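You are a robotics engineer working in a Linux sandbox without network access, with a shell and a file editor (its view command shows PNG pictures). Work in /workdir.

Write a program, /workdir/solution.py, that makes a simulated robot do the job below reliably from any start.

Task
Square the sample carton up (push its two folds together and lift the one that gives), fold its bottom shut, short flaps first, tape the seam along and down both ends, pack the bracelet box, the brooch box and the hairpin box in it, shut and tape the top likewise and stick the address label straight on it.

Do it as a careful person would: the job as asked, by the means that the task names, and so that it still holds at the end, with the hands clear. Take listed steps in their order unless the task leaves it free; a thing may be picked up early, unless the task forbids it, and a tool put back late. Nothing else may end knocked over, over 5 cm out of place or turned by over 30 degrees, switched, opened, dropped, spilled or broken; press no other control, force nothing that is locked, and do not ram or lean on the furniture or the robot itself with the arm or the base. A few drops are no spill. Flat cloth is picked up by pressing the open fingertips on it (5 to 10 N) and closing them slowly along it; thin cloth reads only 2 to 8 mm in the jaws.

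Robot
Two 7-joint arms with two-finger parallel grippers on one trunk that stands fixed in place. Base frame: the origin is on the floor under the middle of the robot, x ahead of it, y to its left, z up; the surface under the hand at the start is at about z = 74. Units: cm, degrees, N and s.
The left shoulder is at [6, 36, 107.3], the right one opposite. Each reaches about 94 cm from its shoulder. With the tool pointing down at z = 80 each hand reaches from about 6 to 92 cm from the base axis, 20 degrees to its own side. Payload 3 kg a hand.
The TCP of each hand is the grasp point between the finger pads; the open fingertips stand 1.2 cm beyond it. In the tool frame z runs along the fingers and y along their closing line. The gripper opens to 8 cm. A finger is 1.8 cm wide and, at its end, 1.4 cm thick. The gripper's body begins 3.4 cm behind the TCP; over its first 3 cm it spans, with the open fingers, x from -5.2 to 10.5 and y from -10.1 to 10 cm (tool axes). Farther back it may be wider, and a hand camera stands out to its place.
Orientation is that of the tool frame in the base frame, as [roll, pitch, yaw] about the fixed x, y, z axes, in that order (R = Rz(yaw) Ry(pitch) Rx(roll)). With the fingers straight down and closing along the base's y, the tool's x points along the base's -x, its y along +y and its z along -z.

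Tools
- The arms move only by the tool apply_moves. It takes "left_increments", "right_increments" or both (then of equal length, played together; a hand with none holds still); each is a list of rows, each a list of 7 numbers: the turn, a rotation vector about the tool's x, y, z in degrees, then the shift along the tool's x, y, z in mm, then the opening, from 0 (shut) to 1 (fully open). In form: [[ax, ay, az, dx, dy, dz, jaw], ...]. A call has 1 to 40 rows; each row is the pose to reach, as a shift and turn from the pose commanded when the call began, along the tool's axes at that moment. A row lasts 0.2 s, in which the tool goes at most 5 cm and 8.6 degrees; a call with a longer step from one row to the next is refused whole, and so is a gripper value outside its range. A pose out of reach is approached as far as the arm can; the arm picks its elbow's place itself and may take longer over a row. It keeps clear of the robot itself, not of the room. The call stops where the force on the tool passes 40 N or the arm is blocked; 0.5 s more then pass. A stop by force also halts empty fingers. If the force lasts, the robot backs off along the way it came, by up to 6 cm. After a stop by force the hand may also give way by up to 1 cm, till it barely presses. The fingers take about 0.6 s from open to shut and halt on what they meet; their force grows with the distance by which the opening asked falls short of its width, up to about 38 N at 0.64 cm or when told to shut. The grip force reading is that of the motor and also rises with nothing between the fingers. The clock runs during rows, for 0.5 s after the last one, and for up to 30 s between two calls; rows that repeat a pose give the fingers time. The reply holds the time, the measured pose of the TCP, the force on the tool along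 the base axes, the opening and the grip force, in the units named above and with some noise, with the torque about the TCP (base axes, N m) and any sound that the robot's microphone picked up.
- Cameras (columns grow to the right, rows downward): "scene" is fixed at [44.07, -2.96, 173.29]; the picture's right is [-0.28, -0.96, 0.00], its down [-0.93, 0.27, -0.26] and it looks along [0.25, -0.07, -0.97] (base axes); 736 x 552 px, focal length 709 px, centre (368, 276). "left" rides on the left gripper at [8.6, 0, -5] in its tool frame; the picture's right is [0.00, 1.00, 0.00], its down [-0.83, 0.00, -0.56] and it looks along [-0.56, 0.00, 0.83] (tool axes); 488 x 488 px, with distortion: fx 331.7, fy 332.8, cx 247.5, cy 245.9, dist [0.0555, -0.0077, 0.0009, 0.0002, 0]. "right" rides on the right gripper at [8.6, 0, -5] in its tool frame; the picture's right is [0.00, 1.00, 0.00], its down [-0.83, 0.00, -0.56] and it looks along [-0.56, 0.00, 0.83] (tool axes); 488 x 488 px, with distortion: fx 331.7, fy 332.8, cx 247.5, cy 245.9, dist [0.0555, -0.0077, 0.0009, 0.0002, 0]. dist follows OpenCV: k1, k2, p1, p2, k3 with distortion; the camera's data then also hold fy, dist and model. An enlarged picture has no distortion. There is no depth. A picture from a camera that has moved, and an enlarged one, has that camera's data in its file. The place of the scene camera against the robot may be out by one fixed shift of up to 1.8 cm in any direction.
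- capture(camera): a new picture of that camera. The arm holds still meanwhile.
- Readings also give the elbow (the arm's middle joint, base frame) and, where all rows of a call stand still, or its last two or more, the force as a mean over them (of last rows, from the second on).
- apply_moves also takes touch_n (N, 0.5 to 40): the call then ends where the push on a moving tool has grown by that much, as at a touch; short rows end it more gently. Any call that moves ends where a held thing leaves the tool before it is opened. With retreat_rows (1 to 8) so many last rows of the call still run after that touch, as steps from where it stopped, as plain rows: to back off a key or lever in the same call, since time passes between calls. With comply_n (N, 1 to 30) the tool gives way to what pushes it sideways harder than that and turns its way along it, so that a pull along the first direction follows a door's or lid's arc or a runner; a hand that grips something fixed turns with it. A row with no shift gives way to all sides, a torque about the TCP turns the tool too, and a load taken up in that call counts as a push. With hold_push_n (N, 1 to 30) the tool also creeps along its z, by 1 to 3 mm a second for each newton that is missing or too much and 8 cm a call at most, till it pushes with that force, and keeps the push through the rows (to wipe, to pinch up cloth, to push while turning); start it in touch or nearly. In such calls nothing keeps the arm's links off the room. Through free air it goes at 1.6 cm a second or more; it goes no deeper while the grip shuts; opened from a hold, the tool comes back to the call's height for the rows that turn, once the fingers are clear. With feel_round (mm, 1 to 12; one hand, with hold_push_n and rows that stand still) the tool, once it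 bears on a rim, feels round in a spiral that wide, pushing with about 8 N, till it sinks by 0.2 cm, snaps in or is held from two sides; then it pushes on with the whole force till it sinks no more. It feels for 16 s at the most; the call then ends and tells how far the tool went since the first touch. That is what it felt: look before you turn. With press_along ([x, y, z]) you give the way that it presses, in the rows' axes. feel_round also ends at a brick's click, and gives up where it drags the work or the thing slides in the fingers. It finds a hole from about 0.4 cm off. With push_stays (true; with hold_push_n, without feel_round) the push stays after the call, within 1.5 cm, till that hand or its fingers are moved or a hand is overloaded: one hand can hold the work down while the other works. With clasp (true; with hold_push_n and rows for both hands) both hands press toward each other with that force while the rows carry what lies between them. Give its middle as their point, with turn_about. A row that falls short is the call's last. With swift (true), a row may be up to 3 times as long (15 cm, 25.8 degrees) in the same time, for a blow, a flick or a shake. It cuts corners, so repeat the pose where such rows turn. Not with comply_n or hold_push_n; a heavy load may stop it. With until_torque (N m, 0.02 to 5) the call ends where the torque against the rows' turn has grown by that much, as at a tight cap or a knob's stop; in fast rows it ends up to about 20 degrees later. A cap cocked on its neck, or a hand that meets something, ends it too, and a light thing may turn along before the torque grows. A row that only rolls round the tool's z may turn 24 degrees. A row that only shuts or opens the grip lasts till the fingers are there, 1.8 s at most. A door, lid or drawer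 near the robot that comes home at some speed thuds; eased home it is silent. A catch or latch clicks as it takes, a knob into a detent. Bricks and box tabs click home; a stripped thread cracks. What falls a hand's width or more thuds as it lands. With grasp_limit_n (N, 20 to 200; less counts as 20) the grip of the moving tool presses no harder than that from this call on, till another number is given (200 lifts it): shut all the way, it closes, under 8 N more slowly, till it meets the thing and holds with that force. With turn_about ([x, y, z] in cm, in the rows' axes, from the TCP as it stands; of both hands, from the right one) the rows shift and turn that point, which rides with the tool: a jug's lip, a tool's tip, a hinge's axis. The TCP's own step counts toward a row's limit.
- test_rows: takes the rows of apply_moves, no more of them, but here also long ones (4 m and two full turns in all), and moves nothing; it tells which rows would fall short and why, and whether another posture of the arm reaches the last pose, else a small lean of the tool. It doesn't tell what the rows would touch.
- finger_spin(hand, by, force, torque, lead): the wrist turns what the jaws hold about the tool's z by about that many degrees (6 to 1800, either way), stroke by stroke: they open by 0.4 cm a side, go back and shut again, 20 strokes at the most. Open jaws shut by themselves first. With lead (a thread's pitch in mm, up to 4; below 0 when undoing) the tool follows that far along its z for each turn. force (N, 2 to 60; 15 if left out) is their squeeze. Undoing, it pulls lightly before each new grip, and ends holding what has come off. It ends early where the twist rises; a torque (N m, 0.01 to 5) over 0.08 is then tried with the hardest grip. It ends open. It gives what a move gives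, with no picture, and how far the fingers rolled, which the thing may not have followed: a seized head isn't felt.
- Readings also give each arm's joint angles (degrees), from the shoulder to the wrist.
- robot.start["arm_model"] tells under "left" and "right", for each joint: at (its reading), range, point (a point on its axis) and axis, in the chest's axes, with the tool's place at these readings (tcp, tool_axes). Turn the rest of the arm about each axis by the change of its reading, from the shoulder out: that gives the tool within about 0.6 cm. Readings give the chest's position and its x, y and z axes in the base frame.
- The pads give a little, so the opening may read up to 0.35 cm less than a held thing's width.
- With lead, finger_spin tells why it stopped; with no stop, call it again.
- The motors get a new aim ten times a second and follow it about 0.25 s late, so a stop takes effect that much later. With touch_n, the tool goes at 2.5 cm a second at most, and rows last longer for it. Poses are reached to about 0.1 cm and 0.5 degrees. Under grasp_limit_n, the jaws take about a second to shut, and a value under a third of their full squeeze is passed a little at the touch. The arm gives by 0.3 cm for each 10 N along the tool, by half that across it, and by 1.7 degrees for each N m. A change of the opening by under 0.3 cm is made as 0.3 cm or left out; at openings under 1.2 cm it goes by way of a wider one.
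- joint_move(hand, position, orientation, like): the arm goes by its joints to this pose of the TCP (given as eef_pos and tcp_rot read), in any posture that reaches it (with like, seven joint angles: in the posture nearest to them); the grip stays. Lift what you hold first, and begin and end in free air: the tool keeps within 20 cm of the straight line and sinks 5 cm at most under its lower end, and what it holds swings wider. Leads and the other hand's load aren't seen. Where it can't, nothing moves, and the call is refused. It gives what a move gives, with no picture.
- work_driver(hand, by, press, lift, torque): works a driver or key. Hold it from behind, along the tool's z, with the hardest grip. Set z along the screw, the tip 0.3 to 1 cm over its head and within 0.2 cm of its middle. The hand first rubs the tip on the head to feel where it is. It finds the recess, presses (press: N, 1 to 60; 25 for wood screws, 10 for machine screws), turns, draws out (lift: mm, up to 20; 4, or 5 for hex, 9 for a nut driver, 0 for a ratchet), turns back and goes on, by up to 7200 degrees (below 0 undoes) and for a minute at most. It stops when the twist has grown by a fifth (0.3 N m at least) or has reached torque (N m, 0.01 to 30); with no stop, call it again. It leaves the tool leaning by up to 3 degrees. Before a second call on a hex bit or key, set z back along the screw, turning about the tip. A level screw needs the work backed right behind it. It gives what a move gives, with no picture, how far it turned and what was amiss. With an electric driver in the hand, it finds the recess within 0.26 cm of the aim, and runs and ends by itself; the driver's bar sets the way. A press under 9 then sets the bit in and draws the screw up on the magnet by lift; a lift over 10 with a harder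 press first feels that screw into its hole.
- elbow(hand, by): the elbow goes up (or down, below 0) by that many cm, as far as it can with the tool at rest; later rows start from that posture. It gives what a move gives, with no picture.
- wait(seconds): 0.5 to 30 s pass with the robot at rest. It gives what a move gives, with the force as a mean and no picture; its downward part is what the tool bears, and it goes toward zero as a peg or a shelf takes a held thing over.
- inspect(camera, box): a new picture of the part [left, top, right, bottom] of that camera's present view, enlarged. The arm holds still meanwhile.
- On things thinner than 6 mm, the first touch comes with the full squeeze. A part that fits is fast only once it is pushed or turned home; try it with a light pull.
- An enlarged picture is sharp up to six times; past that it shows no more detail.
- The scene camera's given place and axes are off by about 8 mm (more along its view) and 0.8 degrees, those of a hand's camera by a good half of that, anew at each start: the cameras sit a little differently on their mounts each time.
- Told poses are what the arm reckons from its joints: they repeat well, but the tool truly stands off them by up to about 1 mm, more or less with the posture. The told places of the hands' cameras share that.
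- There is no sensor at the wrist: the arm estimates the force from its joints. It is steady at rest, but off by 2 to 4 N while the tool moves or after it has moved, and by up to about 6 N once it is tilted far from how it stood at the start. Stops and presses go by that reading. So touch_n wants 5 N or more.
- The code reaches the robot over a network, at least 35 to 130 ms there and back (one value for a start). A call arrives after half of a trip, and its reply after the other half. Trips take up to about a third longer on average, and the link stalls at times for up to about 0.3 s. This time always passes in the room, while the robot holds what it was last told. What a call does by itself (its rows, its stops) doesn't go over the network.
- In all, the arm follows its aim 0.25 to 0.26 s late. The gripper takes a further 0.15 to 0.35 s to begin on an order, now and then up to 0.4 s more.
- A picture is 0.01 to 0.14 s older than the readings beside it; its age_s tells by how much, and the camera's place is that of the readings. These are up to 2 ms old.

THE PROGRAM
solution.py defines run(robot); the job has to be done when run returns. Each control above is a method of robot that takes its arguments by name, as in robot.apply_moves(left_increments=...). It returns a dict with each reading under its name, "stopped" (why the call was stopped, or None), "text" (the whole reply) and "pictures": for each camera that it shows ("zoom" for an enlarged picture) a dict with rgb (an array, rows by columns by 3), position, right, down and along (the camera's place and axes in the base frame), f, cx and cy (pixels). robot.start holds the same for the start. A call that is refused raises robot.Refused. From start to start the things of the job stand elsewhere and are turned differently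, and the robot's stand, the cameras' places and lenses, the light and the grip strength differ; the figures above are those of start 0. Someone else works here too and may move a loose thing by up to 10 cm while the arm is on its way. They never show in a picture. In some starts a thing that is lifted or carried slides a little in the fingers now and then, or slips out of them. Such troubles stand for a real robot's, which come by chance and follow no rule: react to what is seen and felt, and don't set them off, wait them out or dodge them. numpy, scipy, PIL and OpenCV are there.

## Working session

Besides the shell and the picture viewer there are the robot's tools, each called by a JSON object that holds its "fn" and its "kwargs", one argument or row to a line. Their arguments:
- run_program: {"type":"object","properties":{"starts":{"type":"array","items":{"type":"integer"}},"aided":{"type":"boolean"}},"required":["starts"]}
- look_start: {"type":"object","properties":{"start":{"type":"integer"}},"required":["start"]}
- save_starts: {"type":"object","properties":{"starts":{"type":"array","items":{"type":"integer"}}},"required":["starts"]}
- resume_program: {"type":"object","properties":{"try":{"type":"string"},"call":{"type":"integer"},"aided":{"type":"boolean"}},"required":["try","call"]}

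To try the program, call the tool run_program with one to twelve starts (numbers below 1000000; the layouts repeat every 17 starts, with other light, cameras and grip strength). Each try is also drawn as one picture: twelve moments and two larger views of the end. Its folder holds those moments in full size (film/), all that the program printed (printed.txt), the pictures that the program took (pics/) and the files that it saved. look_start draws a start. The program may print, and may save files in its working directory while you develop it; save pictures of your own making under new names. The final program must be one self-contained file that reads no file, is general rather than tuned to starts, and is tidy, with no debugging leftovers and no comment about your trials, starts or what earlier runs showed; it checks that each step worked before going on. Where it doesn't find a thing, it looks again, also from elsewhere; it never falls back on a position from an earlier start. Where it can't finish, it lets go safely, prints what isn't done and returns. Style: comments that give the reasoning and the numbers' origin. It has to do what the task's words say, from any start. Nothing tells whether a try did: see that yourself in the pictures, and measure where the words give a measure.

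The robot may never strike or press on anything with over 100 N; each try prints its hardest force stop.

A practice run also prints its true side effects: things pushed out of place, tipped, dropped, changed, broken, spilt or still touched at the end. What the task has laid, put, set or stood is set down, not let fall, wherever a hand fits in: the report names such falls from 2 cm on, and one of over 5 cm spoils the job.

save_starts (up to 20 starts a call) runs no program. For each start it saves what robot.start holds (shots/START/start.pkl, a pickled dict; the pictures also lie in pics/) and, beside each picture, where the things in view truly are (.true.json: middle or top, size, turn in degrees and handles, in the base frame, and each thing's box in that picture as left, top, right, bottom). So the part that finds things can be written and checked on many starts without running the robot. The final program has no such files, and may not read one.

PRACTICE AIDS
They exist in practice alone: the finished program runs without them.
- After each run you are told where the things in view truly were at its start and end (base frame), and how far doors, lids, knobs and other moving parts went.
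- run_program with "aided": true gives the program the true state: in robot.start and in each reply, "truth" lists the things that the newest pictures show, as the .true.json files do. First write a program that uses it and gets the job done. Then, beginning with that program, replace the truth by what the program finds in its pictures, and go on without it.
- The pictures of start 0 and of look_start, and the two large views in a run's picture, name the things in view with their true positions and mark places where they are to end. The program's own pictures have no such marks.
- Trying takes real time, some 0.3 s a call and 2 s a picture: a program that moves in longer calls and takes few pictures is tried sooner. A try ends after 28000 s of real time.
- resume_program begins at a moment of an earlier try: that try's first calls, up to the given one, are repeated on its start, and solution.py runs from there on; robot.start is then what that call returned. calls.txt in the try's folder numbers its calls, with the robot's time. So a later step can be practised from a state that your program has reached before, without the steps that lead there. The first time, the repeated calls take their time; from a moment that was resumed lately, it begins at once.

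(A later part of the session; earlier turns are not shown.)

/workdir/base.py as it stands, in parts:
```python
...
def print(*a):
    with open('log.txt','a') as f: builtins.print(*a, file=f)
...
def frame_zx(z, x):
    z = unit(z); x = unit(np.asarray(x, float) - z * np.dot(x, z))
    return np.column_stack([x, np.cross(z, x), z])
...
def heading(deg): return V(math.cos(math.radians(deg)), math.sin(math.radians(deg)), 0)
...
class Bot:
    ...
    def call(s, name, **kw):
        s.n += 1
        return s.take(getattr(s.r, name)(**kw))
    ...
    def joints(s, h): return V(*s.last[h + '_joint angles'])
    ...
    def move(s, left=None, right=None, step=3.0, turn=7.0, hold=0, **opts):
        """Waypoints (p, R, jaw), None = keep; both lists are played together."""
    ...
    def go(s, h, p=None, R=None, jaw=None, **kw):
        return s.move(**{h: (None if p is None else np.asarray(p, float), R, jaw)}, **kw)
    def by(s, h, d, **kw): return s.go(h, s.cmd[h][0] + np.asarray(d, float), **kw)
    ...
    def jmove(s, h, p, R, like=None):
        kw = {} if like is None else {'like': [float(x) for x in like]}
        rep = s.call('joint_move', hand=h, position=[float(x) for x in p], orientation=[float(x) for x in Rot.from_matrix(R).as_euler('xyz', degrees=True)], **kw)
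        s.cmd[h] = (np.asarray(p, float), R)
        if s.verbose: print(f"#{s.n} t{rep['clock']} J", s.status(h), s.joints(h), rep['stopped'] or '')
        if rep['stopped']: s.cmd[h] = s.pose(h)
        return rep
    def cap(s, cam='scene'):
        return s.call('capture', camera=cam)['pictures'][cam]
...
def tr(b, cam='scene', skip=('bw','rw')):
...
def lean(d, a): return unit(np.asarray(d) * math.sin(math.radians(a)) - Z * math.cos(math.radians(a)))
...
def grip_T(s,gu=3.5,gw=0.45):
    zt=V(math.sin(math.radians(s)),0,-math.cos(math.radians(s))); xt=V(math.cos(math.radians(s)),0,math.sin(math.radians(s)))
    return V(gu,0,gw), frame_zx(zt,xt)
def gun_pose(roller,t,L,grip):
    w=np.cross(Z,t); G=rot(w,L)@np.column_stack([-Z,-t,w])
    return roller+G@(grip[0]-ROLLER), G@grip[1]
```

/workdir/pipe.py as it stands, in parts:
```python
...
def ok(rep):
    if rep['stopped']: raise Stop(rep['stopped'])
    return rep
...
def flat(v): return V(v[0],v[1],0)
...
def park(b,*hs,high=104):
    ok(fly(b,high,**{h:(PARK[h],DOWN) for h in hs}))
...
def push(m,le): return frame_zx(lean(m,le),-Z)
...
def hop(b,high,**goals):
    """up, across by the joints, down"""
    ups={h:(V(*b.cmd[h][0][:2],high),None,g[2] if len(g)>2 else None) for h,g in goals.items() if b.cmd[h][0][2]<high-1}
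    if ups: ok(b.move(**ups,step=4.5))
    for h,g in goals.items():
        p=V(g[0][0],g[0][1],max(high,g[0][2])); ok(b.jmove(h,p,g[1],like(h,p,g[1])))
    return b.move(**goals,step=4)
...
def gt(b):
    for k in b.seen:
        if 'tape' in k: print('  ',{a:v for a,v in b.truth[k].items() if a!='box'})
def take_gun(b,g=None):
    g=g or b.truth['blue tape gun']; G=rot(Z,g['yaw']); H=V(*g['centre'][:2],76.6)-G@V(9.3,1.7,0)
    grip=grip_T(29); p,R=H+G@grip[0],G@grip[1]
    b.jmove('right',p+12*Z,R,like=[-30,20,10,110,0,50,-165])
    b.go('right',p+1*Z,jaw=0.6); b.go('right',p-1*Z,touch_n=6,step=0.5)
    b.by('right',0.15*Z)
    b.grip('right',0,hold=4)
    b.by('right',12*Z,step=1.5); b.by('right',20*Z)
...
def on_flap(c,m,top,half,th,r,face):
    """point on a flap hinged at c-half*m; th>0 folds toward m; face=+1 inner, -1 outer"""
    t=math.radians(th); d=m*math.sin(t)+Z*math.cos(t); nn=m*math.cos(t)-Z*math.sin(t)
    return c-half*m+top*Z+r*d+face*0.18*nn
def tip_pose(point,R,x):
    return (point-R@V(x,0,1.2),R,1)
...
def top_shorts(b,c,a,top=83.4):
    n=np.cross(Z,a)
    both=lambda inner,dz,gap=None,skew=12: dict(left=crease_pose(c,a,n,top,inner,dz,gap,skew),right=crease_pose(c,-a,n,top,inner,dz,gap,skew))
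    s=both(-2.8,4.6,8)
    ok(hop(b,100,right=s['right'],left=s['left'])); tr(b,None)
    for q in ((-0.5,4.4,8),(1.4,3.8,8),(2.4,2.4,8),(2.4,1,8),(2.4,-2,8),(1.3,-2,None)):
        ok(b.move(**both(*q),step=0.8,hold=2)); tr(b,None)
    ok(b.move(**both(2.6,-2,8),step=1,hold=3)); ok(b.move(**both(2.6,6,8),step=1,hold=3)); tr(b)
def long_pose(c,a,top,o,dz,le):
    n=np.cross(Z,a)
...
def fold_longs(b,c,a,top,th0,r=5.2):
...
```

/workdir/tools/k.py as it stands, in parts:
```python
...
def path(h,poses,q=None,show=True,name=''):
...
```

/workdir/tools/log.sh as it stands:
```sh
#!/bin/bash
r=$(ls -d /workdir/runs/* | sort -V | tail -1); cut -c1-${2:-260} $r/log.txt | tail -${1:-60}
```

```bash
cd /workdir && sed -i "s/^def tr(b, cam='scene'):/def tr(b, cam='scene', skip=('bw','rw')):/; s/        if 'now' in T\[n\]: out.append/        if 'now' in T[n] and ''.join(w[0] for w in n.split()[:2]) not in skip and not ('bottom' in n and abs(T[n]['now']-90)<0.6): out.append/" base.py; tools/log.sh 130 150 | sed 's/bb=90 //; s/fb=90 //; s/lb=90 //; s/rb=90 //; s/bw=93 //; s/ rw=87//; s/ lw=87//; s/in\[[^]]*\] [-0-9.]* //' | grep -v " J " | tail -85
```

```text
#15 t357.9 L [54.8 -13.2 80.8] e0.0/0 F[0 0 3] w5.0/17 
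   T C[61.7, -6.1, 79.0] y-57.0 t90 bt=-84 ft=-74 rt=1
#16 t360.1 L [54.8 -13.2 80.8] e0.0/0 F[1 1 2] w5.7/0 
#17 t361.9 L [54.8 -13.2 98.0] e0.0/0 F[-1 -0 0] w5.7/0 
   T C[61.7, -6.1, 79.0] y-57.0 t90 bt=-76 ft=-74 lt=1 rt=1
bracelet box [68.0, 6.8, 75.6] 150.0 0
brooch box [54.0, -12.4, 76.4] 50.0 3
hairpin box [51.0, 26.4, 75.5] 151.0 0
#19 t363.2 L [54.8 -13.3 100.0] e0.0/0 F[1 2 0] w6.8/0 
#21 t366.8 L [52.7 29.5 81.0] e0.1/0 F[-0 2 1] w6.8/0 
#22 t367.9 L [52.7 29.4 76.9] e0.1/0 F[-1 0 1] w6.8/0 
#23 t370.1 L [52.6 29.4 77.0] e0.1/0 F[-1 1 1] w4.3/16 
#24 t371.3 L [52.7 29.4 80.0] e0.0/0 F[-0 -0 0] w4.3/17 
   T C[61.7, -6.1, 79.0] y-57.0 t90 bt=-76 ft=-74 lt=1 rt=1
   T C[61.7, -6.1, 79.0] y-57.0 t90 bt=-76 ft=-74 lt=1 rt=1
#26 t372.9 L [52.7 29.4 100.0] e0.1/0 F[0 1 1] w4.3/16 
#28 t380.1 L [55.8 -6.8 92.0] e0.1/0 F[1 1 -0] w4.3/17 
   T C[61.7, -6.1, 79.0] y-57.0 t90 bt=-76 ft=-74 lt=1 rt=1
#30 t381.7 L [55.9 -6.9 82.7] e0.1/0 F[0 0 0] w4.3/16 
#31 t383.5 L [55.9 -6.9 80.8] e0.0/0 F[0 1 2] w4.3/16 
   T C[61.7, -6.1, 79.0] y-57.0 t90 bt=-76 ft=-85 lt=1
#32 t385.2 L [55.9 -6.9 80.8] e0.0/0 F[-1 0 2] w4.9/0 
#33 t387.0 L [55.9 -6.8 98.0] e0.0/0 F[-0 1 1] w4.9/0 
   T C[61.7, -6.0, 79.0] y-57.0 t90 bt=-76 ft=-74 lt=1 rt=1
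bracelet box [68.0, 6.8, 75.6] 150.0 0
brooch box [54.0, -12.4, 76.4] 50.0 3
hairpin box [57.4, -8.5, 76.2] -136.0 0
#35 t388.3 L [55.9 -6.8 100.0] e0.0/0 F[0 -0 -1] w7.4/0 
#37 t396.8 L [68.7 7.9 80.5] e0.0/0 F[-0 1 1] w7.4/0 
#38 t397.9 L [68.7 7.8 76.6] e0.1/1 F[-0 1 4] w7.4/0 
#39 t400.6 L [68.7 7.9 76.6] e0.2/1 F[0 2 4] w4.9/16 
#40 t401.7 L [68.6 7.9 79.5] e0.0/0 F[-1 1 0] w4.9/17 
   T C[61.7, -6.0, 79.0] y-57.0 t90 ft=-85 lt=1 rt=1
   T C[61.7, -6.0, 79.0] y-57.0 t90 ft=-85 lt=1 rt=1
#42 t403.4 L [68.6 7.9 100.0] e0.1/0 F[2 0 -1] w4.9/17 
#44 t407.0 L [56.5 -9.8 92.1] e0.1/0 F[0 2 1] w4.9/16 
   T C[61.2, -6.0, 79.0] y-56.0 t90 bt=-76 ft=-65 lt=1 rt=1
#46 t408.6 L [56.5 -9.8 83.1] e0.1/0 F[-1 1 2] w4.9/16 
#47 t410.4 L [56.5 -9.8 81.1] e0.1/0 F[-0 -0 1] w4.9/17 
   T C[61.2, -6.0, 79.0] y-56.0 t90 ft=-65 lt=1 rt=1
#48 t412.3 L [56.5 -9.8 81.1] e0.1/0 F[-0 0 1] w5.5/0 
#49 t414.2 L [56.5 -9.8 98.0] e0.1/0 F[0 1 -1] w5.5/0 
   T C[61.2, -6.0, 79.0] y-56.0 t90 bt=-76 ft=-65 lt=1 rt=1
bracelet box [55.4, -10.4, 79.8] 123.0 5
brooch box [53.6, -12.5, 76.4] 51.0 3
hairpin box [57.0, -8.5, 76.2] -135.0 0
#51 t417.6 L [45.0 29.9 104.0] e0.1/0 F[1 0 1] w5.5/0 
   T C[61.2, -6.0, 79.0] y-56.0 t90 bt=-76 ft=-65 lt=1 rt=1
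#55 t424.0 L [45.1 4.2 88.0] e0.0/0 F[0 1 1] w8.0/0 R [65.0 -25.3 88.0] e0.0/0 F[2 -0 -0] w8.0/0 
   T C[61.2, -6.0, 79.0] y-56.0 t90 bt=-76 ft=-65 lt=1 rt=1
#56 t425.6 L [46.3 2.4 87.8] e0.2/0 F[-2 7 3] w7.9/0 R [63.8 -23.6 87.9] e0.2/0 F[4 -5 -3] w7.9/0 
   T C[61.2, -5.9, 79.0] y-55.0 t90 bt=-76 ft=-65 lt=17 rt=14
#57 t427.1 L [47.4 0.8 87.2] e0.2/0 F[-4 6 1] w7.9/0 R [62.8 -22.1 87.2] e0.2/0 F[4 -4 -0] w7.9/0 
   T C[61.0, -5.7, 79.0] y-55.0 t90 bt=-76 ft=-65 lt=46 rt=39
#58 t428.7 L [48.0 -0.1 85.9] e0.1/0 F[-2 5 3] w7.9/0 R [62.2 -21.2 86.0] e0.2/0 F[4 -4 3] w7.9/0 
   T C[61.0, -5.6, 79.0] y-55.0 t90 bt=-76 ft=-65 lt=66 rt=61
#59 t430.1 L [48.1 -0.2 84.7] e0.4/1 F[2 0 7] w8.0/1 R [62.0 -20.9 84.6] e0.3/0 F[-2 2 5] w8.0/0 
   T C[61.0, -5.6, 79.0] y-55.0 t90 bt=-76 ft=-65 lt=80 rt=81
#60 t431.8 L [48.1 -0.3 81.7] e0.3/1 F[0 -3 4] w8.0/1 R [62.1 -20.9 81.6] e0.3/0 F[-1 1 5] w8.0/0 
   T C[61.0, -5.6, 79.0] y-55.0 t90 bt=-76 ft=-65 lt=133 rt=137
#61 t433.2 L [48.8 -1.4 81.6] e0.3/0 F[2 -3 3] w4.8/2 R [61.3 -19.7 81.5] e0.2/0 F[-1 2 1] w3.3/2 
   T C[61.3, -5.8, 79.0] y-54.0 t90 bt=-76 ft=-65 lt=144 rt=148
#62 t434.7 L [48.1 -0.4 81.5] e0.2/0 F[2 -0 4] w8.0/1 R [61.9 -20.7 81.4] e0.2/0 F[-2 4 -0] w8.0/0 
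#63 t437.5 L [48.1 -0.3 89.4] e0.0/0 F[0 0 0] w8.0/0 R [62.0 -20.8 89.4] e0.0/0 F[-0 1 -2] w8.0/0 
   T C[61.1, -5.6, 79.0] y-55.0 t90 bt=-76 ft=-65 lt=77 rt=91
   T C[61.1, -5.6, 79.0] y-55.0 t90 bt=-76 ft=-65 lt=77 rt=91
#66 t438.8 L [48.1 -0.3 99.9] e0.1/0 F[-1 -0 0] w8.0/0 R [61.9 -20.9 99.7] e0.1/0 F[-0 1 -1] w8.0/0 
#69 t447.6 L [69.7 0.0 87.2] e0.0/0 F[1 0 0] w8.0/0 R [40.4 -20.6 87.2] e0.0/0 F[1 1 0] w8.0/0 
#70 t448.6 L [69.7 0.0 84.2] e0.0/0 F[-0 2 0] w8.0/0 R [40.4 -20.6 84.2] e0.1/0 F[0 1 -0] w8.0/0 
#71 t450.0 L [67.6 -1.4 84.3] e0.1/0 F[1 1 0] w8.0/0 R [42.4 -19.1 84.2] e0.1/0 F[-1 1 0] w8.0/0 
#72 t451.3 L [67.1 -1.8 86.1] e0.0/0 F[2 2 -0] w8.0/0 R [43.0 -18.7 86.1] e0.1/0 F[-1 -0 -2] w8.0/0 
   T C[61.3, -5.5, 79.0] y-55.0 t90 bt=-61 ft=-56 lt=77 rt=91
#73 t452.4 L [66.2 -2.5 87.6] e0.0/0 F[1 1 -1] w8.0/0 R [43.9 -18.1 87.6] e0.1/0 F[-0 -0 -2] w8.0/0 
   T C[61.4, -5.5, 79.0] y-55.0 t90 bt=-47 ft=-41 lt=77 rt=91
#74 t453.6 L [64.9 -3.3 88.9] e0.0/0 F[2 2 -1] w8.0/0 R [45.1 -17.3 88.8] e0.1/0 F[-2 -1 -2] w8.0/0 
   T C[61.5, -5.4, 79.0] y-55.0 t90 bt=-33 ft=-27 lt=77 rt=91
#75 t454.7 L [63.6 -4.2 89.6] e0.1/0 F[3 2 -1] w8.0/0 R [46.4 -16.3 89.5] e0.1/0 F[-2 -0 -1] w8.0/0 
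   T C[61.2, -5.6, 79.0] y-55.0 t90 bt=-16 ft=-15 lt=77 rt=91
#76 t455.7 L [62.5 -5.0 89.8] e0.1/0 F[3 3 0] w8.0/0 R [47.4 -15.6 89.8] e0.1/0 F[-3 -1 -1] w8.0/0 
   T C[61.2, -5.6, 79.0] y-55.0 t90 bt=-1 ft=0 lt=77 rt=91
#77 t456.7 L [61.6 -5.6 89.6] e0.3/1 F[4 5 -1] w8.0/0 R [48.4 -14.9 89.6] e0.2/0 F[-6 -4 1] w8.0/0 
   T C[60.3, -6.2, 79.0] y-55.0 t90 bt=22 ft=1 lt=77 rt=88
#78 t457.9 L [61.9 -5.2 89.3] e2.0/1 F[3 2 -1] w8.0/0 R [48.7 -14.9 89.3] e1.2/1 F[-3 -2 1] w8.0/0 row 2 (right hand): the force on the tool passed it
STOP stopped in row 2 (right hand): the force on the tool passed its limit at 40 N (the readings are from after the stop); the commanded pose is now t
   T C[60.6, -5.9, 79.0] y-55.0 t90 bt=23 ft=1 lt=77 rt=88
```

```bash
cd /workdir
python3 - <<'EOF'
s=open('pipe.py').read()
s=s.replace("""(2.4,-2,8),(1.3,-2,None)):
        ok(b.move(**both(*q),step=0.8,hold=2)); tr(b,None)""","""(2.4,-2,8),(1.3,-2,None),(0.6,-2,None)):
        ok(b.move(**both(*q),step=0.8,hold=2 if q[2] else 6)); tr(b,None)""")
s=s.replace("ok(b.move(**both(2.6,-2,8),step=1,hold=3)); ok(b.move(**both(2.6,6,8),step=1,hold=3)); tr(b)\ndef long_pose","ok(b.move(**both(2.0,-2,8),step=1,hold=5)); ok(b.move(**both(2.0,6,8),step=1,hold=3)); tr(b)\ndef long_pose")
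s+='''
def hold_end(b,c,a,top):
    H=lambda z: (c-8*a+(top+1.2+z)*Z,frame_zx(lean(a,15),-a),0.6)
    ok(hop(b,top+15,left=H(7)))
    for z in (3,1,0,-0.7): b.go('left',*H(z),step=0.5); tr(b,None)
def tape(b,c,a,top,grip):
    t=-a; n=np.cross(Z,a)
    G=lambda s,z,L: gun_pose(c+s*t+(top+z)*Z,t,L,grip)
    ok(b.jmove('right',*G(-20,8,0),like=[-68,79,84,120,-145,25,70])); b.cap(); gt(b)
    ok(b.go('right',*G(-15,-5,0))); print(b.joints('right'))
    for s in (-13,-12.6,-12.3,-12.0): ok(b.go('right',*G(s,-5,0),step=0.4,hold=2))
    ok(b.go('right',*G(-12.0,-0.5,0),step=0.5))
    ok(b.move(right=[G(-12,0.4,0),G(-11.6,1.0,0),G(-11,1.25,0),G(-10,1.1,0)],step=0.4))
    ok(b.go('right',*G(-2,1.1,0),step=0.7)); print(b.joints('right'))
    H=lambda z: (c+2*t+6.3*n+(top+1.5+z)*Z,push(-n,35),0.6)
    ok(b.by('left',6*Z)); tr(b,None); ok(b.go('left',c+16*t+14*n+(top+12)*Z))
    p,R,_=H(6); ok(b.jmove('left',p+3*n,R,like=[-20,60,50,80,20,90,-110]))
    ok(b.go('left',*H(1))); b.go('left',*H(-1.0),step=0.4,hold=2); tr(b,None); print(b.joints('left'))
    for q in ((3,1,20),(9,1,50)): ok(b.go('right',*G(*q),step=1,turn=3,hold=2))
    for q in ((11.5,1.0,55),(12.3,0.6,62),(12.3,-0.2,66),(11.6,-0.9,66),(11.2,-2,66),(11.1,-3,66),(11,-5,66)): ok(b.go('right',*G(*q),step=0.4,turn=2,hold=2))
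    b.cap(); gt(b); print(b.joints('right'))
    for L,s in ((54,11.4),(46,11.5),(38,11.7)): ok(b.go('right',*G(s,-5,L),step=0.5,turn=2,hold=2))
    ok(b.go('right',*G(15,-5,35),step=0.5,hold=2)); ok(b.go('right',*G(18,3,30),step=1,hold=2))
    ok(b.by('left',8*Z+3*n)); ok(b.go('right',*G(0,12,0))); tr(b)
'''
open('pipe.py','w').write(s)
EOF
cat > solution.py <<'EOF'
import sys; sys.path.insert(0,'/workdir')
from pipe import *
def run(robot):
    b = Bot(robot)
    def where():
        tr(b); a=heading(b.truth['sample carton']['yaw']); n=np.cross(Z,a); return flat(b.truth['sample carton']['centre'])-7.68*n+0.35*a,a,n
    try:
        c,a,n=where()
        top_shorts(b,c,a)
        c,a,n=where()
        fold_longs(b,c,a,83.8,-75)
        park(b,'right'); c,a,n=where()
        hold_end(b,c,a,84.0)
        take_gun(b,dict(centre=[68.7,-51.2],yaw=13))
        c,a,n=where()
        tape(b,c,a,84.0,grip_T(23.4,3.3,0))
    except Stop as e: print('STOP',e); tr(b)
EOF
```

```text
(no output)
```

{"fn": "resume_program", "kwargs": {
  "try": "054_start4",
  "call": 240,
  "aided": true
}}

```text
start 4: the program crashed; ended at 499 s after 52 calls; force stops 3, the hardest at 45 N; side effects: sample gun is still touched; sample carton back top is still touched; sample carton front top is still touched; picture: runs/055_start4/film.png
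truly, at the start (base frame, cm): sample carton middle [66.5, -14.0, 74.2], turned -93.0 degrees; bracelet box middle [68.0, 6.8, 75.6], turned 150.0 degrees; sample carton inside top [62.3, -13.8, 81.8], turned -93.0 degrees; brooch box middle [51.8, 11.8, 75.8], turned -61.0 degrees; hairpin box middle [51.0, 26.4, 75.5], turned 151.0 degrees; address label middle [78.5, 17.6, 81.5], turned -98.0 degrees; sample carton back bottom flap middle [57.1, -28.5, 75.1], turned to 0.0 degrees (shut 90.0, open 0.0); sample carton front bottom flap middle [57.9, -13.5, 74.2], turned to 0.0 degrees (shut 90.0, open 0.0); sample carton left bottom flap middle [58.5, -10.1, 74.8], turned to 0.0 degrees (shut 90.0, open 0.0); sample carton back wall middle [65.7, -29.0, 75.1], turned to 178.0 degrees (shut 90.0, open 0.0); sample carton left wall middle [66.7, -10.5, 74.8], turned to 2.0 degrees (shut 90.0, open 0.0); sample carton back top flap middle [74.3, -29.5, 75.1], turned to 0.0 degrees (shut 90.0, open 0.0); label feeder middle [81.0, 17.2, 77.7], turned -98.0 degrees; sample carton front top flap middle [75.2, -14.5, 74.2], turned to 0.0 degrees (shut 90.0, open 0.0); sample carton left top flap middle [75.0, -11.0, 74.8], turned to 0.0 degrees (shut 90.0, open 0.0); blue tape gun middle [68.7, -51.2, 76.9], turned 13.0 degrees
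truly, at the end (base frame, cm): sample carton middle [61.2, -5.5, 79.0], turned -55.0 degrees; bracelet box middle [55.5, -10.0, 79.7], turned 123.0 degrees; brooch box middle [53.8, -12.2, 76.4], turned 52.0 degrees; hairpin box middle [57.1, -8.1, 76.2], turned -134.0 degrees; address label middle [78.5, 17.6, 81.5], turned -98.0 degrees; sample carton left top flap middle [51.0, -4.1, 83.2], turned to 92.7 degrees (shut 90.0, open 0.0); blue tape gun middle [68.8, -51.2, 108.8], turned 13.0 degrees; sample carton left wall middle [48.7, -1.1, 79.0], turned to 87.4 degrees (shut 90.0, open 0.0); sample carton front top flap middle [60.3, -6.2, 87.5], turned to 16.8 degrees (shut 90.0, open 0.0); sample carton back top flap middle [50.1, -14.1, 87.4], turned to 20.1 degrees (shut 90.0, open 0.0); sample carton left bottom flap middle [51.0, -4.1, 74.6], turned to 89.8 degrees (shut 90.0, open 0.0); sample carton back wall middle [49.0, -14.9, 79.0], turned to 92.6 degrees (shut 90.0, open 0.0); sample carton right top flap middle [59.2, -16.3, 83.3], turned to 92.0 degrees (shut 90.0, open 0.0); sample carton front bottom flap middle [58.1, -7.7, 74.2], turned to 90.1 degrees (shut 90.0, open 0.0); sample carton back bottom flap middle [52.2, -12.7, 74.2], turned to 90.1 degrees (shut 90.0, open 0.0); sample carton right bottom flap middle [59.2, -16.3, 74.6], turned to 89.8 degrees (shut 90.0, open 0.0)
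truly, parts that move: sample carton back bottom flap turns from 90 (shut) to 0 (open) degrees: 0 at the start, 0 to 90.3 on the way, 90.1 at the end; sample carton front bottom flap turns from 90 (shut) to 0 (open) degrees: 0 at the start, 0 to 90.3 on the way, 90.1 at the end; sample carton left bottom flap turns from 90 (shut) to 0 (open) degrees: 0 at the start, 0 to 90 on the way, 89.8 at the end; sample carton back wall turns from 90 (shut) to 0 (open) degrees: 178 at the start, 92.6 to 178 on the way, 92.6 at the end; sample carton left wall turns from 90 (shut) to 0 (open) degrees: 2 at the start, 2 to 87.4 on the way, 87.4 at the end; sample carton back top flap turns from 90 (shut) to 0 (open) degrees: 0 at the start, -84.3 to 90.4 on the way, 20.1 at the end; sample carton front top flap turns from 90 (shut) to 0 (open) degrees: 0 at the start, -117.3 to 90.4 on the way, 16.8 at the end; sample carton left top flap turns from 90 (shut) to 0 (open) degrees: 0 at the start, 0 to 165.8 on the way, 92.7 at the end
Traceback (most recent call last):
  File "solution.py", line 16, in run
    tape(b,c,a,84.0,grip_T(23.4,3.3,0))
    ~~~~^^^^^^^^^^^^^^^^^^^^^^^^^^^^^^^
  File "/workdir/pipe.py", line 244, in tape
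    ok(b.jmove('right',*G(-20,8,0),like=[-68,79,84,120,-145,25,70])); b.cap(); gt(b)
       ~~~~~~~^^^^^^^^^^^^^^^^^^^^^^^^^^^^^^^^^^^^^^^^^^^^^^^^^^^^^
  File "/workdir/base.py", line 98, in jmove
    rep = s.call('joint_move', hand=h, position=[float(x) for x in p], orientation=[float(x) for x in Rot.from_matrix(R).as_euler('xyz', degrees=True)], **kw)
  File "/workdir/base.py", line 42, in call
    return s.take(getattr(s.r, name)(**kw))
                  ~~~~~~~~~~~~~~~~~~^^^^^^
Refused: it found no way there; nothing moved
```

```bash
cd /workdir && tools/log.sh 130 170 | sed 's/ lw=87//; s/in\[[^]]*\] [-0-9.]* //' | tail -n +14
```

```text
#9 t432.4 L [48.0 -0.3 81.7] e0.4/0 F[-1 -0 6] w8.0/1 R [62.0 -20.9 81.7] e0.3/0 F[1 3 3] w8.0/0 
   T C[61.2, -5.9, 79.0] y-55.0 t90 bt=-76 ft=-65 lt=136 rt=133
#10 t434.6 L [48.8 -1.4 81.5] e0.3/0 F[-0 -3 2] w3.3/3 R [61.2 -19.8 81.5] e0.3/0 F[-1 2 1] w3.3/2 
   T C[61.5, -5.6, 79.0] y-55.0 t90 bt=-76 ft=-65 lt=154 rt=150
#11 t436.9 L [48.7 -1.4 81.5] e0.2/0 F[2 -3 0] w1.8/2 R [61.2 -19.7 81.3] e0.3/0 F[-2 3 -1] w1.9/2 
   T C[61.6, -5.5, 79.0] y-55.0 t90 bt=-76 ft=-65 lt=166 rt=164
#12 t438.9 L [47.8 0.2 81.6] e0.2/1 F[1 0 3] w8.0/0 R [62.2 -21.2 81.5] e0.2/0 F[-1 2 1] w8.0/1 
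#13 t441.7 L [47.7 0.2 89.4] e0.0/0 F[-1 2 1] w8.0/0 R [62.3 -21.4 89.4] e0.0/0 F[1 0 -1] w8.0/0 
   T C[61.1, -5.6, 79.0] y-55.0 t90 bt=-75 ft=-65 lt=94 rt=94
   T C[61.1, -5.6, 79.0] y-55.0 t90 bt=-75 ft=-65 lt=94 rt=94
#16 t443.0 L [47.7 0.2 99.8] e0.1/0 F[0 -0 2] w8.0/0 R [62.3 -21.4 99.8] e0.0/0 F[1 -1 -1] w8.0/0 
#17 t445.2 J R [40.3 -20.6 99.8] e0.0/0 F[1 1 -1] w8.0/0 [  7.  -34.   21.3 167.4  32.1  28.2 -34.1] 
#18 t450.1 J L [69.7 -0.0 99.8] e0.0/0 F[0 -0 1] w8.0/0 [  12.6   48.1   21.4   59.2    1.9   83.9 -116.7] 
#19 t451.8 L [69.7 -0.0 87.2] e0.0/0 F[1 2 2] w8.0/0 R [40.4 -20.5 87.2] e0.1/0 F[-0 0 -1] w8.0/0 
#20 t452.8 L [69.7 -0.0 84.3] e0.0/0 F[0 2 1] w8.0/0 R [40.4 -20.6 84.3] e0.1/0 F[-0 2 -1] w8.0/0 
#21 t454.3 L [67.6 -1.5 84.2] e0.1/0 F[0 2 1] w8.0/0 R [42.4 -19.1 84.2] e0.0/0 F[-1 0 -0] w8.0/0 
#22 t455.5 L [67.1 -1.9 86.0] e0.0/0 F[0 2 0] w8.0/0 R [42.9 -18.7 86.0] e0.1/0 F[-0 -0 -2] w8.0/0 
   T C[61.4, -5.5, 79.0] y-55.0 t90 bt=-61 ft=-56 lt=94 rt=94
#23 t456.6 L [66.1 -2.5 87.6] e0.0/0 F[-1 1 -2] w8.0/0 R [43.9 -18.1 87.6] e0.1/0 F[-0 -1 -3] w8.0/0 
   T C[61.4, -5.5, 79.0] y-55.0 t90 bt=-47 ft=-41 lt=94 rt=94
#24 t457.8 L [64.8 -3.4 88.8] e0.1/0 F[2 1 -1] w8.0/0 R [45.1 -17.3 88.8] e0.1/0 F[-1 0 -2] w8.0/0 
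   T C[61.5, -5.4, 79.0] y-55.0 t90 bt=-33 ft=-26 lt=94 rt=94
#25 t458.9 L [63.6 -4.3 89.6] e0.0/0 F[2 3 -1] w8.0/0 R [46.3 -16.3 89.6] e0.1/0 F[-3 -0 -1] w8.0/0 
   T C[61.2, -5.6, 79.0] y-55.0 t90 bt=-17 ft=-14 lt=94 rt=94
#26 t459.9 L [62.5 -5.0 89.8] e0.0/0 F[2 3 0] w8.0/0 R [47.4 -15.6 89.7] e0.1/0 F[-2 -0 0] w8.0/0 
   T C[61.2, -5.6, 79.0] y-55.0 t90 bt=-2 ft=1 lt=94 rt=94
#27 t460.8 L [61.4 -5.8 89.6] e0.0/0 F[2 3 1] w8.0/0 R [48.5 -14.8 89.6] e0.1/0 F[-3 -0 0] w8.0/0 
   T C[61.2, -5.6, 79.0] y-55.0 t90 bt=14 ft=16 lt=94 rt=94
#28 t461.8 L [60.3 -6.5 89.0] e0.1/0 F[1 3 1] w8.0/0 R [49.5 -14.1 89.1] e0.1/0 F[-1 -1 0] w8.0/0 
   T C[61.2, -5.6, 79.0] y-55.0 t90 bt=29 ft=31 lt=94 rt=94
#29 t462.8 L [59.6 -7.1 88.3] e0.1/0 F[2 3 2] w8.0/0 R [50.4 -13.5 88.2] e0.1/0 F[-2 -0 1] w8.0/0 
   T C[61.1, -5.6, 79.0] y-55.0 t90 bt=44 ft=44 lt=94 rt=94
#30 t463.7 L [58.9 -7.6 87.3] e0.2/0 F[3 2 5] w8.0/0 R [51.1 -13.0 87.2] e0.2/0 F[-2 -1 5] w8.0/0 
   T C[61.1, -5.6, 79.0] y-55.0 t90 bt=58 ft=59 lt=94 rt=94
#31 t464.9 L [58.5 -7.9 86.0] e0.3/0 F[3 3 7] w8.0/0 R [51.5 -12.7 86.0] e0.3/0 F[-4 -0 5] w8.0/0 
   T C[61.1, -5.6, 79.0] y-55.0 t90 bt=80 ft=81 lt=94 rt=94
#32 t466.0 L [58.5 -7.9 85.4] e1.1/1 F[2 6 21] w8.0/0 R [51.6 -12.7 85.4] e1.0/0 F[-7 -5 26] w8.0/0 
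   T C[61.1, -5.6, 79.0] y-55.0 t90 bt=90 ft=90 lt=94 rt=94
#33 t467.6 L [61.3 -5.9 93.1] e0.1/0 F[0 -0 1] w8.0/0 R [48.7 -14.7 93.0] e0.1/0 F[0 1 -1] w8.0/0 
   T C[61.2, -5.5, 79.0] y-55.0 t90 bt=21 ft=22 lt=93 rt=92
#35 t471.0 R [44.9 -45.0 104.0] e0.1/0 F[-0 2 0] w8.0/0 
   T C[61.2, -5.5, 79.0] y-55.0 t90 bt=21 ft=22 lt=93 rt=92
#37 t472.5 L [61.3 -5.9 99.0] e0.0/0 F[1 0 0] w4.8/0 
#38 t475.5 J L [50.5 -3.6 99.1] e0.1/0 F[-0 0 1] w4.8/0 [ 48.1   7.9  -6.8 125.9   8.2  32.1 -19.9] 
#39 t476.5 L [50.5 -3.6 92.2] e0.1/0 F[-1 1 2] w4.8/0 
#40 t478.6 L [50.4 -3.6 88.2] e0.1/0 F[-2 1 1] w4.8/0 
   T C[61.2, -5.5, 79.0] y-55.0 t90 bt=20 ft=20 lt=93 rt=92
#41 t480.2 L [50.7 -3.6 88.0] e1.8/1 F[-1 -0 4] w4.8/0 row 4 (left hand): the force on the tool passed its limit at 40 N (the readings
   T C[61.2, -5.5, 79.0] y-55.0 t90 bt=21 ft=18 lt=93 rt=92
#42 t481.7 L [50.9 -3.6 88.0] e2.9/1 F[-1 -1 4] w4.8/0 row 5 (left hand): the force on the tool passed its limit at 45 N (the readings
   T C[61.2, -5.5, 79.0] y-55.0 t90 bt=21 ft=18 lt=93 rt=92
#43 t483.3 L [51.0 -3.7 88.1] e3.6/1 F[0 -1 5] w4.8/0 row 6 (left hand): the force on the tool passed its limit at 42 N (the readings
   T C[61.2, -5.5, 79.0] y-55.0 t90 bt=21 ft=17 lt=93 rt=92
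#44 t488.1 J R [63.4 -54.1 89.0] e0.0/0 F[-1 1 -0] w8.0/0 [ -75.3   34.5   50.7  129.7  -39.1    7.6 -189.8] 
#45 t489.5 R [63.4 -54.1 78.1] e0.1/0 F[-0 1 -0] w4.8/0 
#46 t491.0 R [63.4 -54.2 76.8] e0.8/0 F[-0 2 2] w4.8/0 row 4 (right hand): the force on the tool changed by as much as was asked; the 
#47 t491.8 R [63.4 -54.1 77.0] e0.1/0 F[1 1 2] w4.8/0 
#48 t494.1 R [63.4 -54.1 77.0] e0.0/0 F[-1 2 4] w2.2/28 
#49 t496.4 R [63.3 -54.1 88.9] e0.1/0 F[-0 2 -5] w2.2/28 
#50 t499.1 R [63.3 -54.2 108.9] e0.1/0 F[-0 2 -4] w2.2/28 
   T C[61.2, -5.5, 79.0] y-55.0 t90 bt=20 ft=17 lt=93 rt=92
```

```bash
cd /workdir
cat > solution.py <<'EOF'
import sys; sys.path.insert(0,'/workdir')
from pipe import *
def run(robot):
    b = Bot(robot)
    def where():
        tr(b); a=heading(b.truth['sample carton']['yaw']); n=np.cross(Z,a); return flat(b.truth['sample carton']['centre'])-7.68*n+0.35*a,a,n
    try:
        c,a,n=where(); top=83.8
        def P(m,th,out=0,up=0):
            le=float(np.interp(th,[-30,0,90],[20,25,38]))
            return tip_pose(on_flap(c,m,top,7.68,th,5.2,-1)-out*m+up*Z,push(m,le),-0.9)
        both=lambda *q: dict(right=P(n,*q),left=P(-n,*q))
        def path(ths): return dict(right=[P(n,t) for t in ths],left=[P(-n,t) for t in ths])
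        ok(b.move(**both(15,2,2))); 
        for k in range(5):
            ok(b.move(**path([15,30,45,60,75,88]),step=0.8,hold=2)); tr(b,None)
            if k==3: b.call('wait',seconds=30)
            ok(b.move(**path([75,60,45,30,15]),step=1)); tr(b,None)
        b.call('wait',seconds=20); tr(b)
    except Stop as e: print('STOP',e); tr(b)
EOF
```

```text
(no output)
```

{"fn": "resume_program", "kwargs": {
  "try": "055_start4",
  "call": 273,
  "aided": true
}}

```text
start 4: the program ran to its end; ended at 478 s after 6 calls; force stops 1, the hardest at 40 N; side effects: sample carton back top is still touched; sample carton front top is still touched; picture: runs/056_start4/film.png
truly, at the start (base frame, cm): sample carton middle [66.5, -14.0, 74.2], turned -93.0 degrees; bracelet box middle [68.0, 6.8, 75.6], turned 150.0 degrees; sample carton inside top [62.3, -13.8, 81.8], turned -93.0 degrees; brooch box middle [51.8, 11.8, 75.8], turned -61.0 degrees; hairpin box middle [51.0, 26.4, 75.5], turned 151.0 degrees; address label middle [78.5, 17.6, 81.5], turned -98.0 degrees; sample carton back bottom flap middle [57.1, -28.5, 75.1], turned to 0.0 degrees (shut 90.0, open 0.0); sample carton front bottom flap middle [57.9, -13.5, 74.2], turned to 0.0 degrees (shut 90.0, open 0.0); sample carton left bottom flap middle [58.5, -10.1, 74.8], turned to 0.0 degrees (shut 90.0, open 0.0); sample carton back wall middle [65.7, -29.0, 75.1], turned to 178.0 degrees (shut 90.0, open 0.0); sample carton left wall middle [66.7, -10.5, 74.8], turned to 2.0 degrees (shut 90.0, open 0.0); sample carton back top flap middle [74.3, -29.5, 75.1], turned to 0.0 degrees (shut 90.0, open 0.0); label feeder middle [81.0, 17.2, 77.7], turned -98.0 degrees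; sample carton front top flap middle [75.2, -14.5, 74.2], turned to 0.0 degrees (shut 90.0, open 0.0); sample carton left top flap middle [75.0, -11.0, 74.8], turned to 0.0 degrees (shut 90.0, open 0.0); blue tape gun middle [68.7, -51.2, 76.9], turned 13.0 degrees
truly, at the end (base frame, cm): sample carton middle [61.2, -5.5, 79.0], turned -55.0 degrees; bracelet box middle [55.4, -10.0, 79.7], turned 124.0 degrees; brooch box middle [53.7, -12.1, 76.4], turned 52.0 degrees; hairpin box middle [57.1, -8.1, 76.2], turned -134.0 degrees; address label middle [78.5, 17.6, 81.5], turned -98.0 degrees; sample carton back top flap middle [52.1, -12.7, 83.9], turned to 88.1 degrees (shut 90.0, open 0.0); sample carton front top flap middle [58.0, -7.7, 84.0], turned to 86.6 degrees (shut 90.0, open 0.0); sample carton back wall middle [49.0, -14.9, 79.0], turned to 92.6 degrees (shut 90.0, open 0.0); sample carton right top flap middle [59.2, -16.3, 83.3], turned to 91.8 degrees (shut 90.0, open 0.0); sample carton left top flap middle [50.9, -4.1, 83.2], turned to 92.8 degrees (shut 90.0, open 0.0); sample carton back bottom flap middle [52.1, -12.7, 74.2], turned to 90.1 degrees (shut 90.0, open 0.0); sample carton front bottom flap middle [58.0, -7.7, 74.2], turned to 90.2 degrees (shut 90.0, open 0.0); sample carton right wall middle [61.5, -19.3, 79.0], turned to 87.4 degrees (shut 90.0, open 0.0); sample carton left wall middle [48.6, -1.0, 79.0], turned to 87.4 degrees (shut 90.0, open 0.0); sample carton right bottom flap middle [59.2, -16.3, 74.6], turned to 89.8 degrees (shut 90.0, open 0.0); sample carton left bottom flap middle [50.9, -4.1, 74.6], turned to 89.8 degrees (shut 90.0, open 0.0)
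truly, parts that move: sample carton back bottom flap turns from 90 (shut) to 0 (open) degrees: 0 at the start, 0 to 90.2 on the way, 90.1 at the end; sample carton front bottom flap turns from 90 (shut) to 0 (open) degrees: 0 at the start, 0 to 90.2 on the way, 90.2 at the end; sample carton left bottom flap turns from 90 (shut) to 0 (open) degrees: 0 at the start, 0 to 89.9 on the way, 89.8 at the end; sample carton back wall turns from 90 (shut) to 0 (open) degrees: 178 at the start, 92.6 to 178 on the way, 92.6 at the end; sample carton left wall turns from 90 (shut) to 0 (open) degrees: 2 at the start, 2 to 87.4 on the way, 87.4 at the end; sample carton back top flap turns from 90 (shut) to 0 (open) degrees: 0 at the start, -75.6 to 90.4 on the way, 88.1 at the end; sample carton front top flap turns from 90 (shut) to 0 (open) degrees: 0 at the start, -65 to 90.4 on the way, 86.6 at the end; sample carton left top flap turns from 90 (shut) to 0 (open) degrees: 0 at the start, 0 to 165.8 on the way, 92.8 at the end
```

```bash
cd /workdir && tools/log.sh 130 170 | sed 's/ lw=87//; s/in\[[^]]*\] [-0-9.]* //'
```

```text
   T C[61.2, -5.5, 79.0] y-55.0 t90 bt=21 ft=22 lt=93 rt=92
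#2 t468.5 L [63.2 -4.5 91.5] e0.1/0 F[1 3 1] w8.0/0 R [47.1 -15.8 91.5] e0.0/0 F[-0 1 -1] w8.0/0 
#3 t472.3 L [58.7 -7.8 85.4] e0.9/0 F[3 7 19] w8.0/0 R [51.7 -12.6 85.4] e0.9/0 F[-6 -5 22] w8.0/0 
   T C[61.2, -5.5, 79.0] y-55.0 t90 bt=90 ft=90 lt=93 rt=92
#4 t474.9 L [61.5 -5.7 89.5] e0.0/0 F[-1 2 -0] w8.0/0 R [48.7 -14.8 89.5] e0.1/0 F[1 1 0] w8.0/0 
   T C[61.2, -5.4, 79.0] y-55.0 t90 bt=26 ft=27 lt=93 rt=92
#5 t477.7 L [58.6 -7.8 85.7] e1.1/1 F[2 3 5] w8.0/0 R [51.7 -12.6 85.5] e1.0/1 F[-1 0 4] w8.0/0 row 12 (right hand): the force on the tool passed its limit at 40 N (the r
STOP stopped in row 12 (right hand): the force on the tool passed its limit at 40 N (the readings are from after the stop); the commanded pose is now the measured one
   T C[61.2, -5.5, 79.0] y-55.0 t90 bt=88 ft=87 lt=93 rt=92
```

```bash
cd /workdir && cat > solution.py <<'EOF'
import sys; sys.path.insert(0,'/workdir')
from pipe import *
def run(robot):
    b = Bot(robot)
    def where():
        tr(b); a=heading(b.truth['sample carton']['yaw']); n=np.cross(Z,a); return flat(b.truth['sample carton']['centre'])-7.68*n+0.35*a,a,n
    try:
        c,a,n=where(); top=83.8
        def P(m,th,out=0,up=0):
            le=float(np.interp(th,[-30,0,90],[20,25,38]))
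            return tip_pose(on_flap(c,m,top,7.68,th,5.2,-1)-out*m+up*Z,push(m,le),float(np.interp(th+le,[70,110],[-0.9,0.9])))
        both=lambda *q: dict(right=P(n,*q),left=P(-n,*q))
        def path(ths): return dict(right=[P(n,t) for t in ths],left=[P(-n,t) for t in ths])
        ok(b.move(**both(15,2,2))); 
        for k in range(7):
            ok(b.move(**path([15,30,45,60,75,92]),step=0.8,hold=2)); tr(b,None)
            if k in (3,5): b.call('wait',seconds=30)
            ok(b.move(**path([75,60,45,30,15]),step=1)); tr(b,None)
        b.call('wait',seconds=20); tr(b)
    except Stop as e: print('STOP',e); tr(b)
EOF
```

```text
(no output)
```

{"fn": "resume_program", "kwargs": {
  "try": "055_start4",
  "call": 273,
  "aided": true
}}

```text
start 4: the program ran to its end; ended at 593 s after 20 calls; force stops 0; side effects: none; picture: runs/057_start4/film.png
truly, at the start (base frame, cm): sample carton middle [66.5, -14.0, 74.2], turned -93.0 degrees; bracelet box middle [68.0, 6.8, 75.6], turned 150.0 degrees; sample carton inside top [62.3, -13.8, 81.8], turned -93.0 degrees; brooch box middle [51.8, 11.8, 75.8], turned -61.0 degrees; hairpin box middle [51.0, 26.4, 75.5], turned 151.0 degrees; address label middle [78.5, 17.6, 81.5], turned -98.0 degrees; sample carton back bottom flap middle [57.1, -28.5, 75.1], turned to 0.0 degrees (shut 90.0, open 0.0); sample carton front bottom flap middle [57.9, -13.5, 74.2], turned to 0.0 degrees (shut 90.0, open 0.0); sample carton left bottom flap middle [58.5, -10.1, 74.8], turned to 0.0 degrees (shut 90.0, open 0.0); sample carton back wall middle [65.7, -29.0, 75.1], turned to 178.0 degrees (shut 90.0, open 0.0); sample carton left wall middle [66.7, -10.5, 74.8], turned to 2.0 degrees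 (shut 90.0, open 0.0); sample carton back top flap middle [74.3, -29.5, 75.1], turned to 0.0 degrees (shut 90.0, open 0.0); label feeder middle [81.0, 17.2, 77.7], turned -98.0 degrees; sample carton front top flap middle [75.2, -14.5, 74.2], turned to 0.0 degrees (shut 90.0, open 0.0); sample carton left top flap middle [75.0, -11.0, 74.8], turned to 0.0 degrees (shut 90.0, open 0.0); blue tape gun middle [68.7, -51.2, 76.9], turned 13.0 degrees
truly, at the end (base frame, cm): sample carton middle [61.2, -5.5, 79.0], turned -55.0 degrees; bracelet box middle [55.4, -9.9, 79.7], turned 122.0 degrees; brooch box middle [53.7, -12.0, 76.4], turned 51.0 degrees; hairpin box middle [57.1, -8.0, 76.2], turned -134.0 degrees; address label middle [78.5, 17.6, 81.5], turned -98.0 degrees; sample carton back top flap middle [50.7, -13.6, 87.0], turned to 32.3 degrees (shut 90.0, open 0.0); sample carton front top flap middle [59.5, -6.7, 87.0], turned to 33.5 degrees (shut 90.0, open 0.0); sample carton back wall middle [49.0, -14.8, 79.0], turned to 92.6 degrees (shut 90.0, open 0.0); sample carton right top flap middle [59.2, -16.3, 83.3], turned to 91.7 degrees (shut 90.0, open 0.0); sample carton left top flap middle [51.0, -4.0, 83.2], turned to 92.7 degrees (shut 90.0, open 0.0); sample carton back bottom flap middle [52.1, -12.6, 74.2], turned to 90.0 degrees (shut 90.0, open 0.0); sample carton left wall middle [48.7, -1.0, 79.0], turned to 87.4 degrees (shut 90.0, open 0.0); sample carton right bottom flap middle [59.2, -16.3, 74.5], turned to 89.7 degrees (shut 90.0, open 0.0); label feeder middle [81.0, 17.2, 77.7], turned -98.0 degrees; leaflet middle [99.8, -21.3, 87.3], turned -91.0 degrees; blue tape gun middle [68.7, -51.2, 76.9], turned 13.0 degrees
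truly, parts that move: sample carton back bottom flap turns from 90 (shut) to 0 (open) degrees: 0 at the start, 0 to 90.2 on the way, 90 at the end; sample carton front bottom flap turns from 90 (shut) to 0 (open) degrees: 0 at the start, 0 to 0 on the way, 0 at the end; sample carton left bottom flap turns from 90 (shut) to 0 (open) degrees: 0 at the start, 0 to 0 on the way, 0 at the end; sample carton back wall turns from 90 (shut) to 0 (open) degrees: 178 at the start, 92.6 to 178 on the way, 92.6 at the end; sample carton left wall turns from 90 (shut) to 0 (open) degrees: 2 at the start, 2 to 87.4 on the way, 87.4 at the end; sample carton back top flap turns from 90 (shut) to 0 (open) degrees: 0 at the start, 0 to 89.8 on the way, 32.3 at the end; sample carton front top flap turns from 90 (shut) to 0 (open) degrees: 0 at the start, 0 to 90.2 on the way, 33.5 at the end; sample carton left top flap turns from 90 (shut) to 0 (open) degrees: 0 at the start, 0 to 93 on the way, 92.7 at the end
```

```bash
cd /workdir && tools/log.sh 130 170 | sed 's/ lw=87//; s/in\[[^]]*\] [-0-9.]* //' | grep -v "89.5\]"
```

```text
   T C[61.2, -5.5, 79.0] y-55.0 t90 bt=21 ft=22 lt=93 rt=92
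#2 t468.7 L [63.2 -4.5 91.5] e0.0/0 F[-1 3 2] w8.0/0 R [47.0 -15.9 91.5] e0.1/0 F[-1 1 -1] w8.0/0 
#3 t472.6 L [57.3 -8.8 85.5] e0.2/0 F[3 0 4] w8.0/0 R [53.1 -11.7 85.5] e0.2/0 F[-0 1 4] w8.0/0 
   T C[61.2, -5.6, 79.0] y-55.0 t90 bt=90 ft=90 lt=93 rt=92
   T C[61.2, -5.6, 79.0] y-55.0 t90 bt=24 ft=26 lt=93 rt=92
#5 t478.7 L [57.2 -8.8 85.5] e0.2/0 F[2 2 4] w8.0/0 R [53.1 -11.6 85.5] e0.2/0 F[-1 0 3] w8.0/0 
   T C[61.3, -5.4, 79.0] y-55.0 t90 bt=90 ft=90 lt=93 rt=92
#6 t481.2 L [61.6 -5.7 89.6] e0.1/0 F[0 1 -2] w8.0/0 R [48.7 -14.8 89.6] e0.1/0 F[0 2 -2] w8.0/0 
   T C[61.3, -5.4, 79.0] y-55.0 t90 bt=27 ft=28 lt=93 rt=92
#7 t484.6 L [57.2 -8.8 85.5] e0.2/0 F[1 3 5] w8.0/0 R [53.1 -11.7 85.5] e0.2/0 F[-1 0 5] w8.0/0 
   T C[61.2, -5.5, 79.0] y-55.0 t90 bt=90 ft=90 lt=93 rt=92
   T C[61.2, -5.5, 79.0] y-55.0 t90 bt=28 ft=30 lt=93 rt=92
#9 t490.5 L [57.2 -8.7 85.5] e0.2/0 F[1 3 5] w8.0/0 R [53.1 -11.7 85.5] e0.2/0 F[-2 -1 4] w8.0/0 
   T C[61.2, -5.5, 79.0] y-55.0 t90 bt=90 ft=90 lt=93 rt=92
   T C[61.2, -5.5, 79.0] y-55.0 t90 bt=32 ft=33 lt=93 rt=92
#12 t527.0 L [57.2 -8.8 85.5] e0.2/0 F[0 2 6] w8.0/0 R [53.1 -11.6 85.5] e0.2/0 F[-2 1 4] w8.0/0 
   T C[61.2, -5.5, 79.0] y-55.0 t90 bt=89 ft=90 lt=93 rt=92
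#13 t529.8 L [61.5 -5.7 89.6] e0.1/0 F[0 1 1] w8.0/0 R [48.7 -14.8 89.6] e0.1/0 F[-1 1 -1] w8.0/0 
   T C[61.1, -5.5, 79.0] y-55.0 t90 bt=32 ft=33 lt=93 rt=92
#14 t533.1 L [57.2 -8.8 85.5] e0.2/0 F[0 3 5] w8.0/0 R [53.1 -11.7 85.5] e0.2/0 F[-0 -0 4] w8.0/0 
   T C[61.2, -5.5, 79.0] y-55.0 t90 bt=89 ft=90 lt=93 rt=92
#16 t566.4 L [61.7 -5.7 89.6] e0.2/0 F[0 1 1] w8.0/0 R [48.6 -14.7 89.6] e0.1/0 F[0 2 -1] w8.0/0 
   T C[61.2, -5.5, 79.0] y-55.0 t90 bt=32 ft=34 lt=93 rt=92
#17 t569.8 L [57.2 -8.8 85.5] e0.2/0 F[0 1 4] w8.0/0 R [53.1 -11.6 85.5] e0.2/0 F[0 -0 3] w8.0/0 
   T C[61.2, -5.5, 79.0] y-55.0 t90 bt=89 ft=90 lt=93 rt=92
#18 t572.3 L [61.6 -5.7 89.6] e0.1/0 F[1 1 1] w8.0/0 R [48.7 -14.8 89.6] e0.1/0 F[1 0 -1] w8.0/0 
   T C[61.2, -5.5, 79.0] y-55.0 t90 bt=32 ft=34 lt=93 rt=92
   T C[61.2, -5.5, 79.0] y-55.0 t90 bt=32 ft=34 lt=93 rt=92
```

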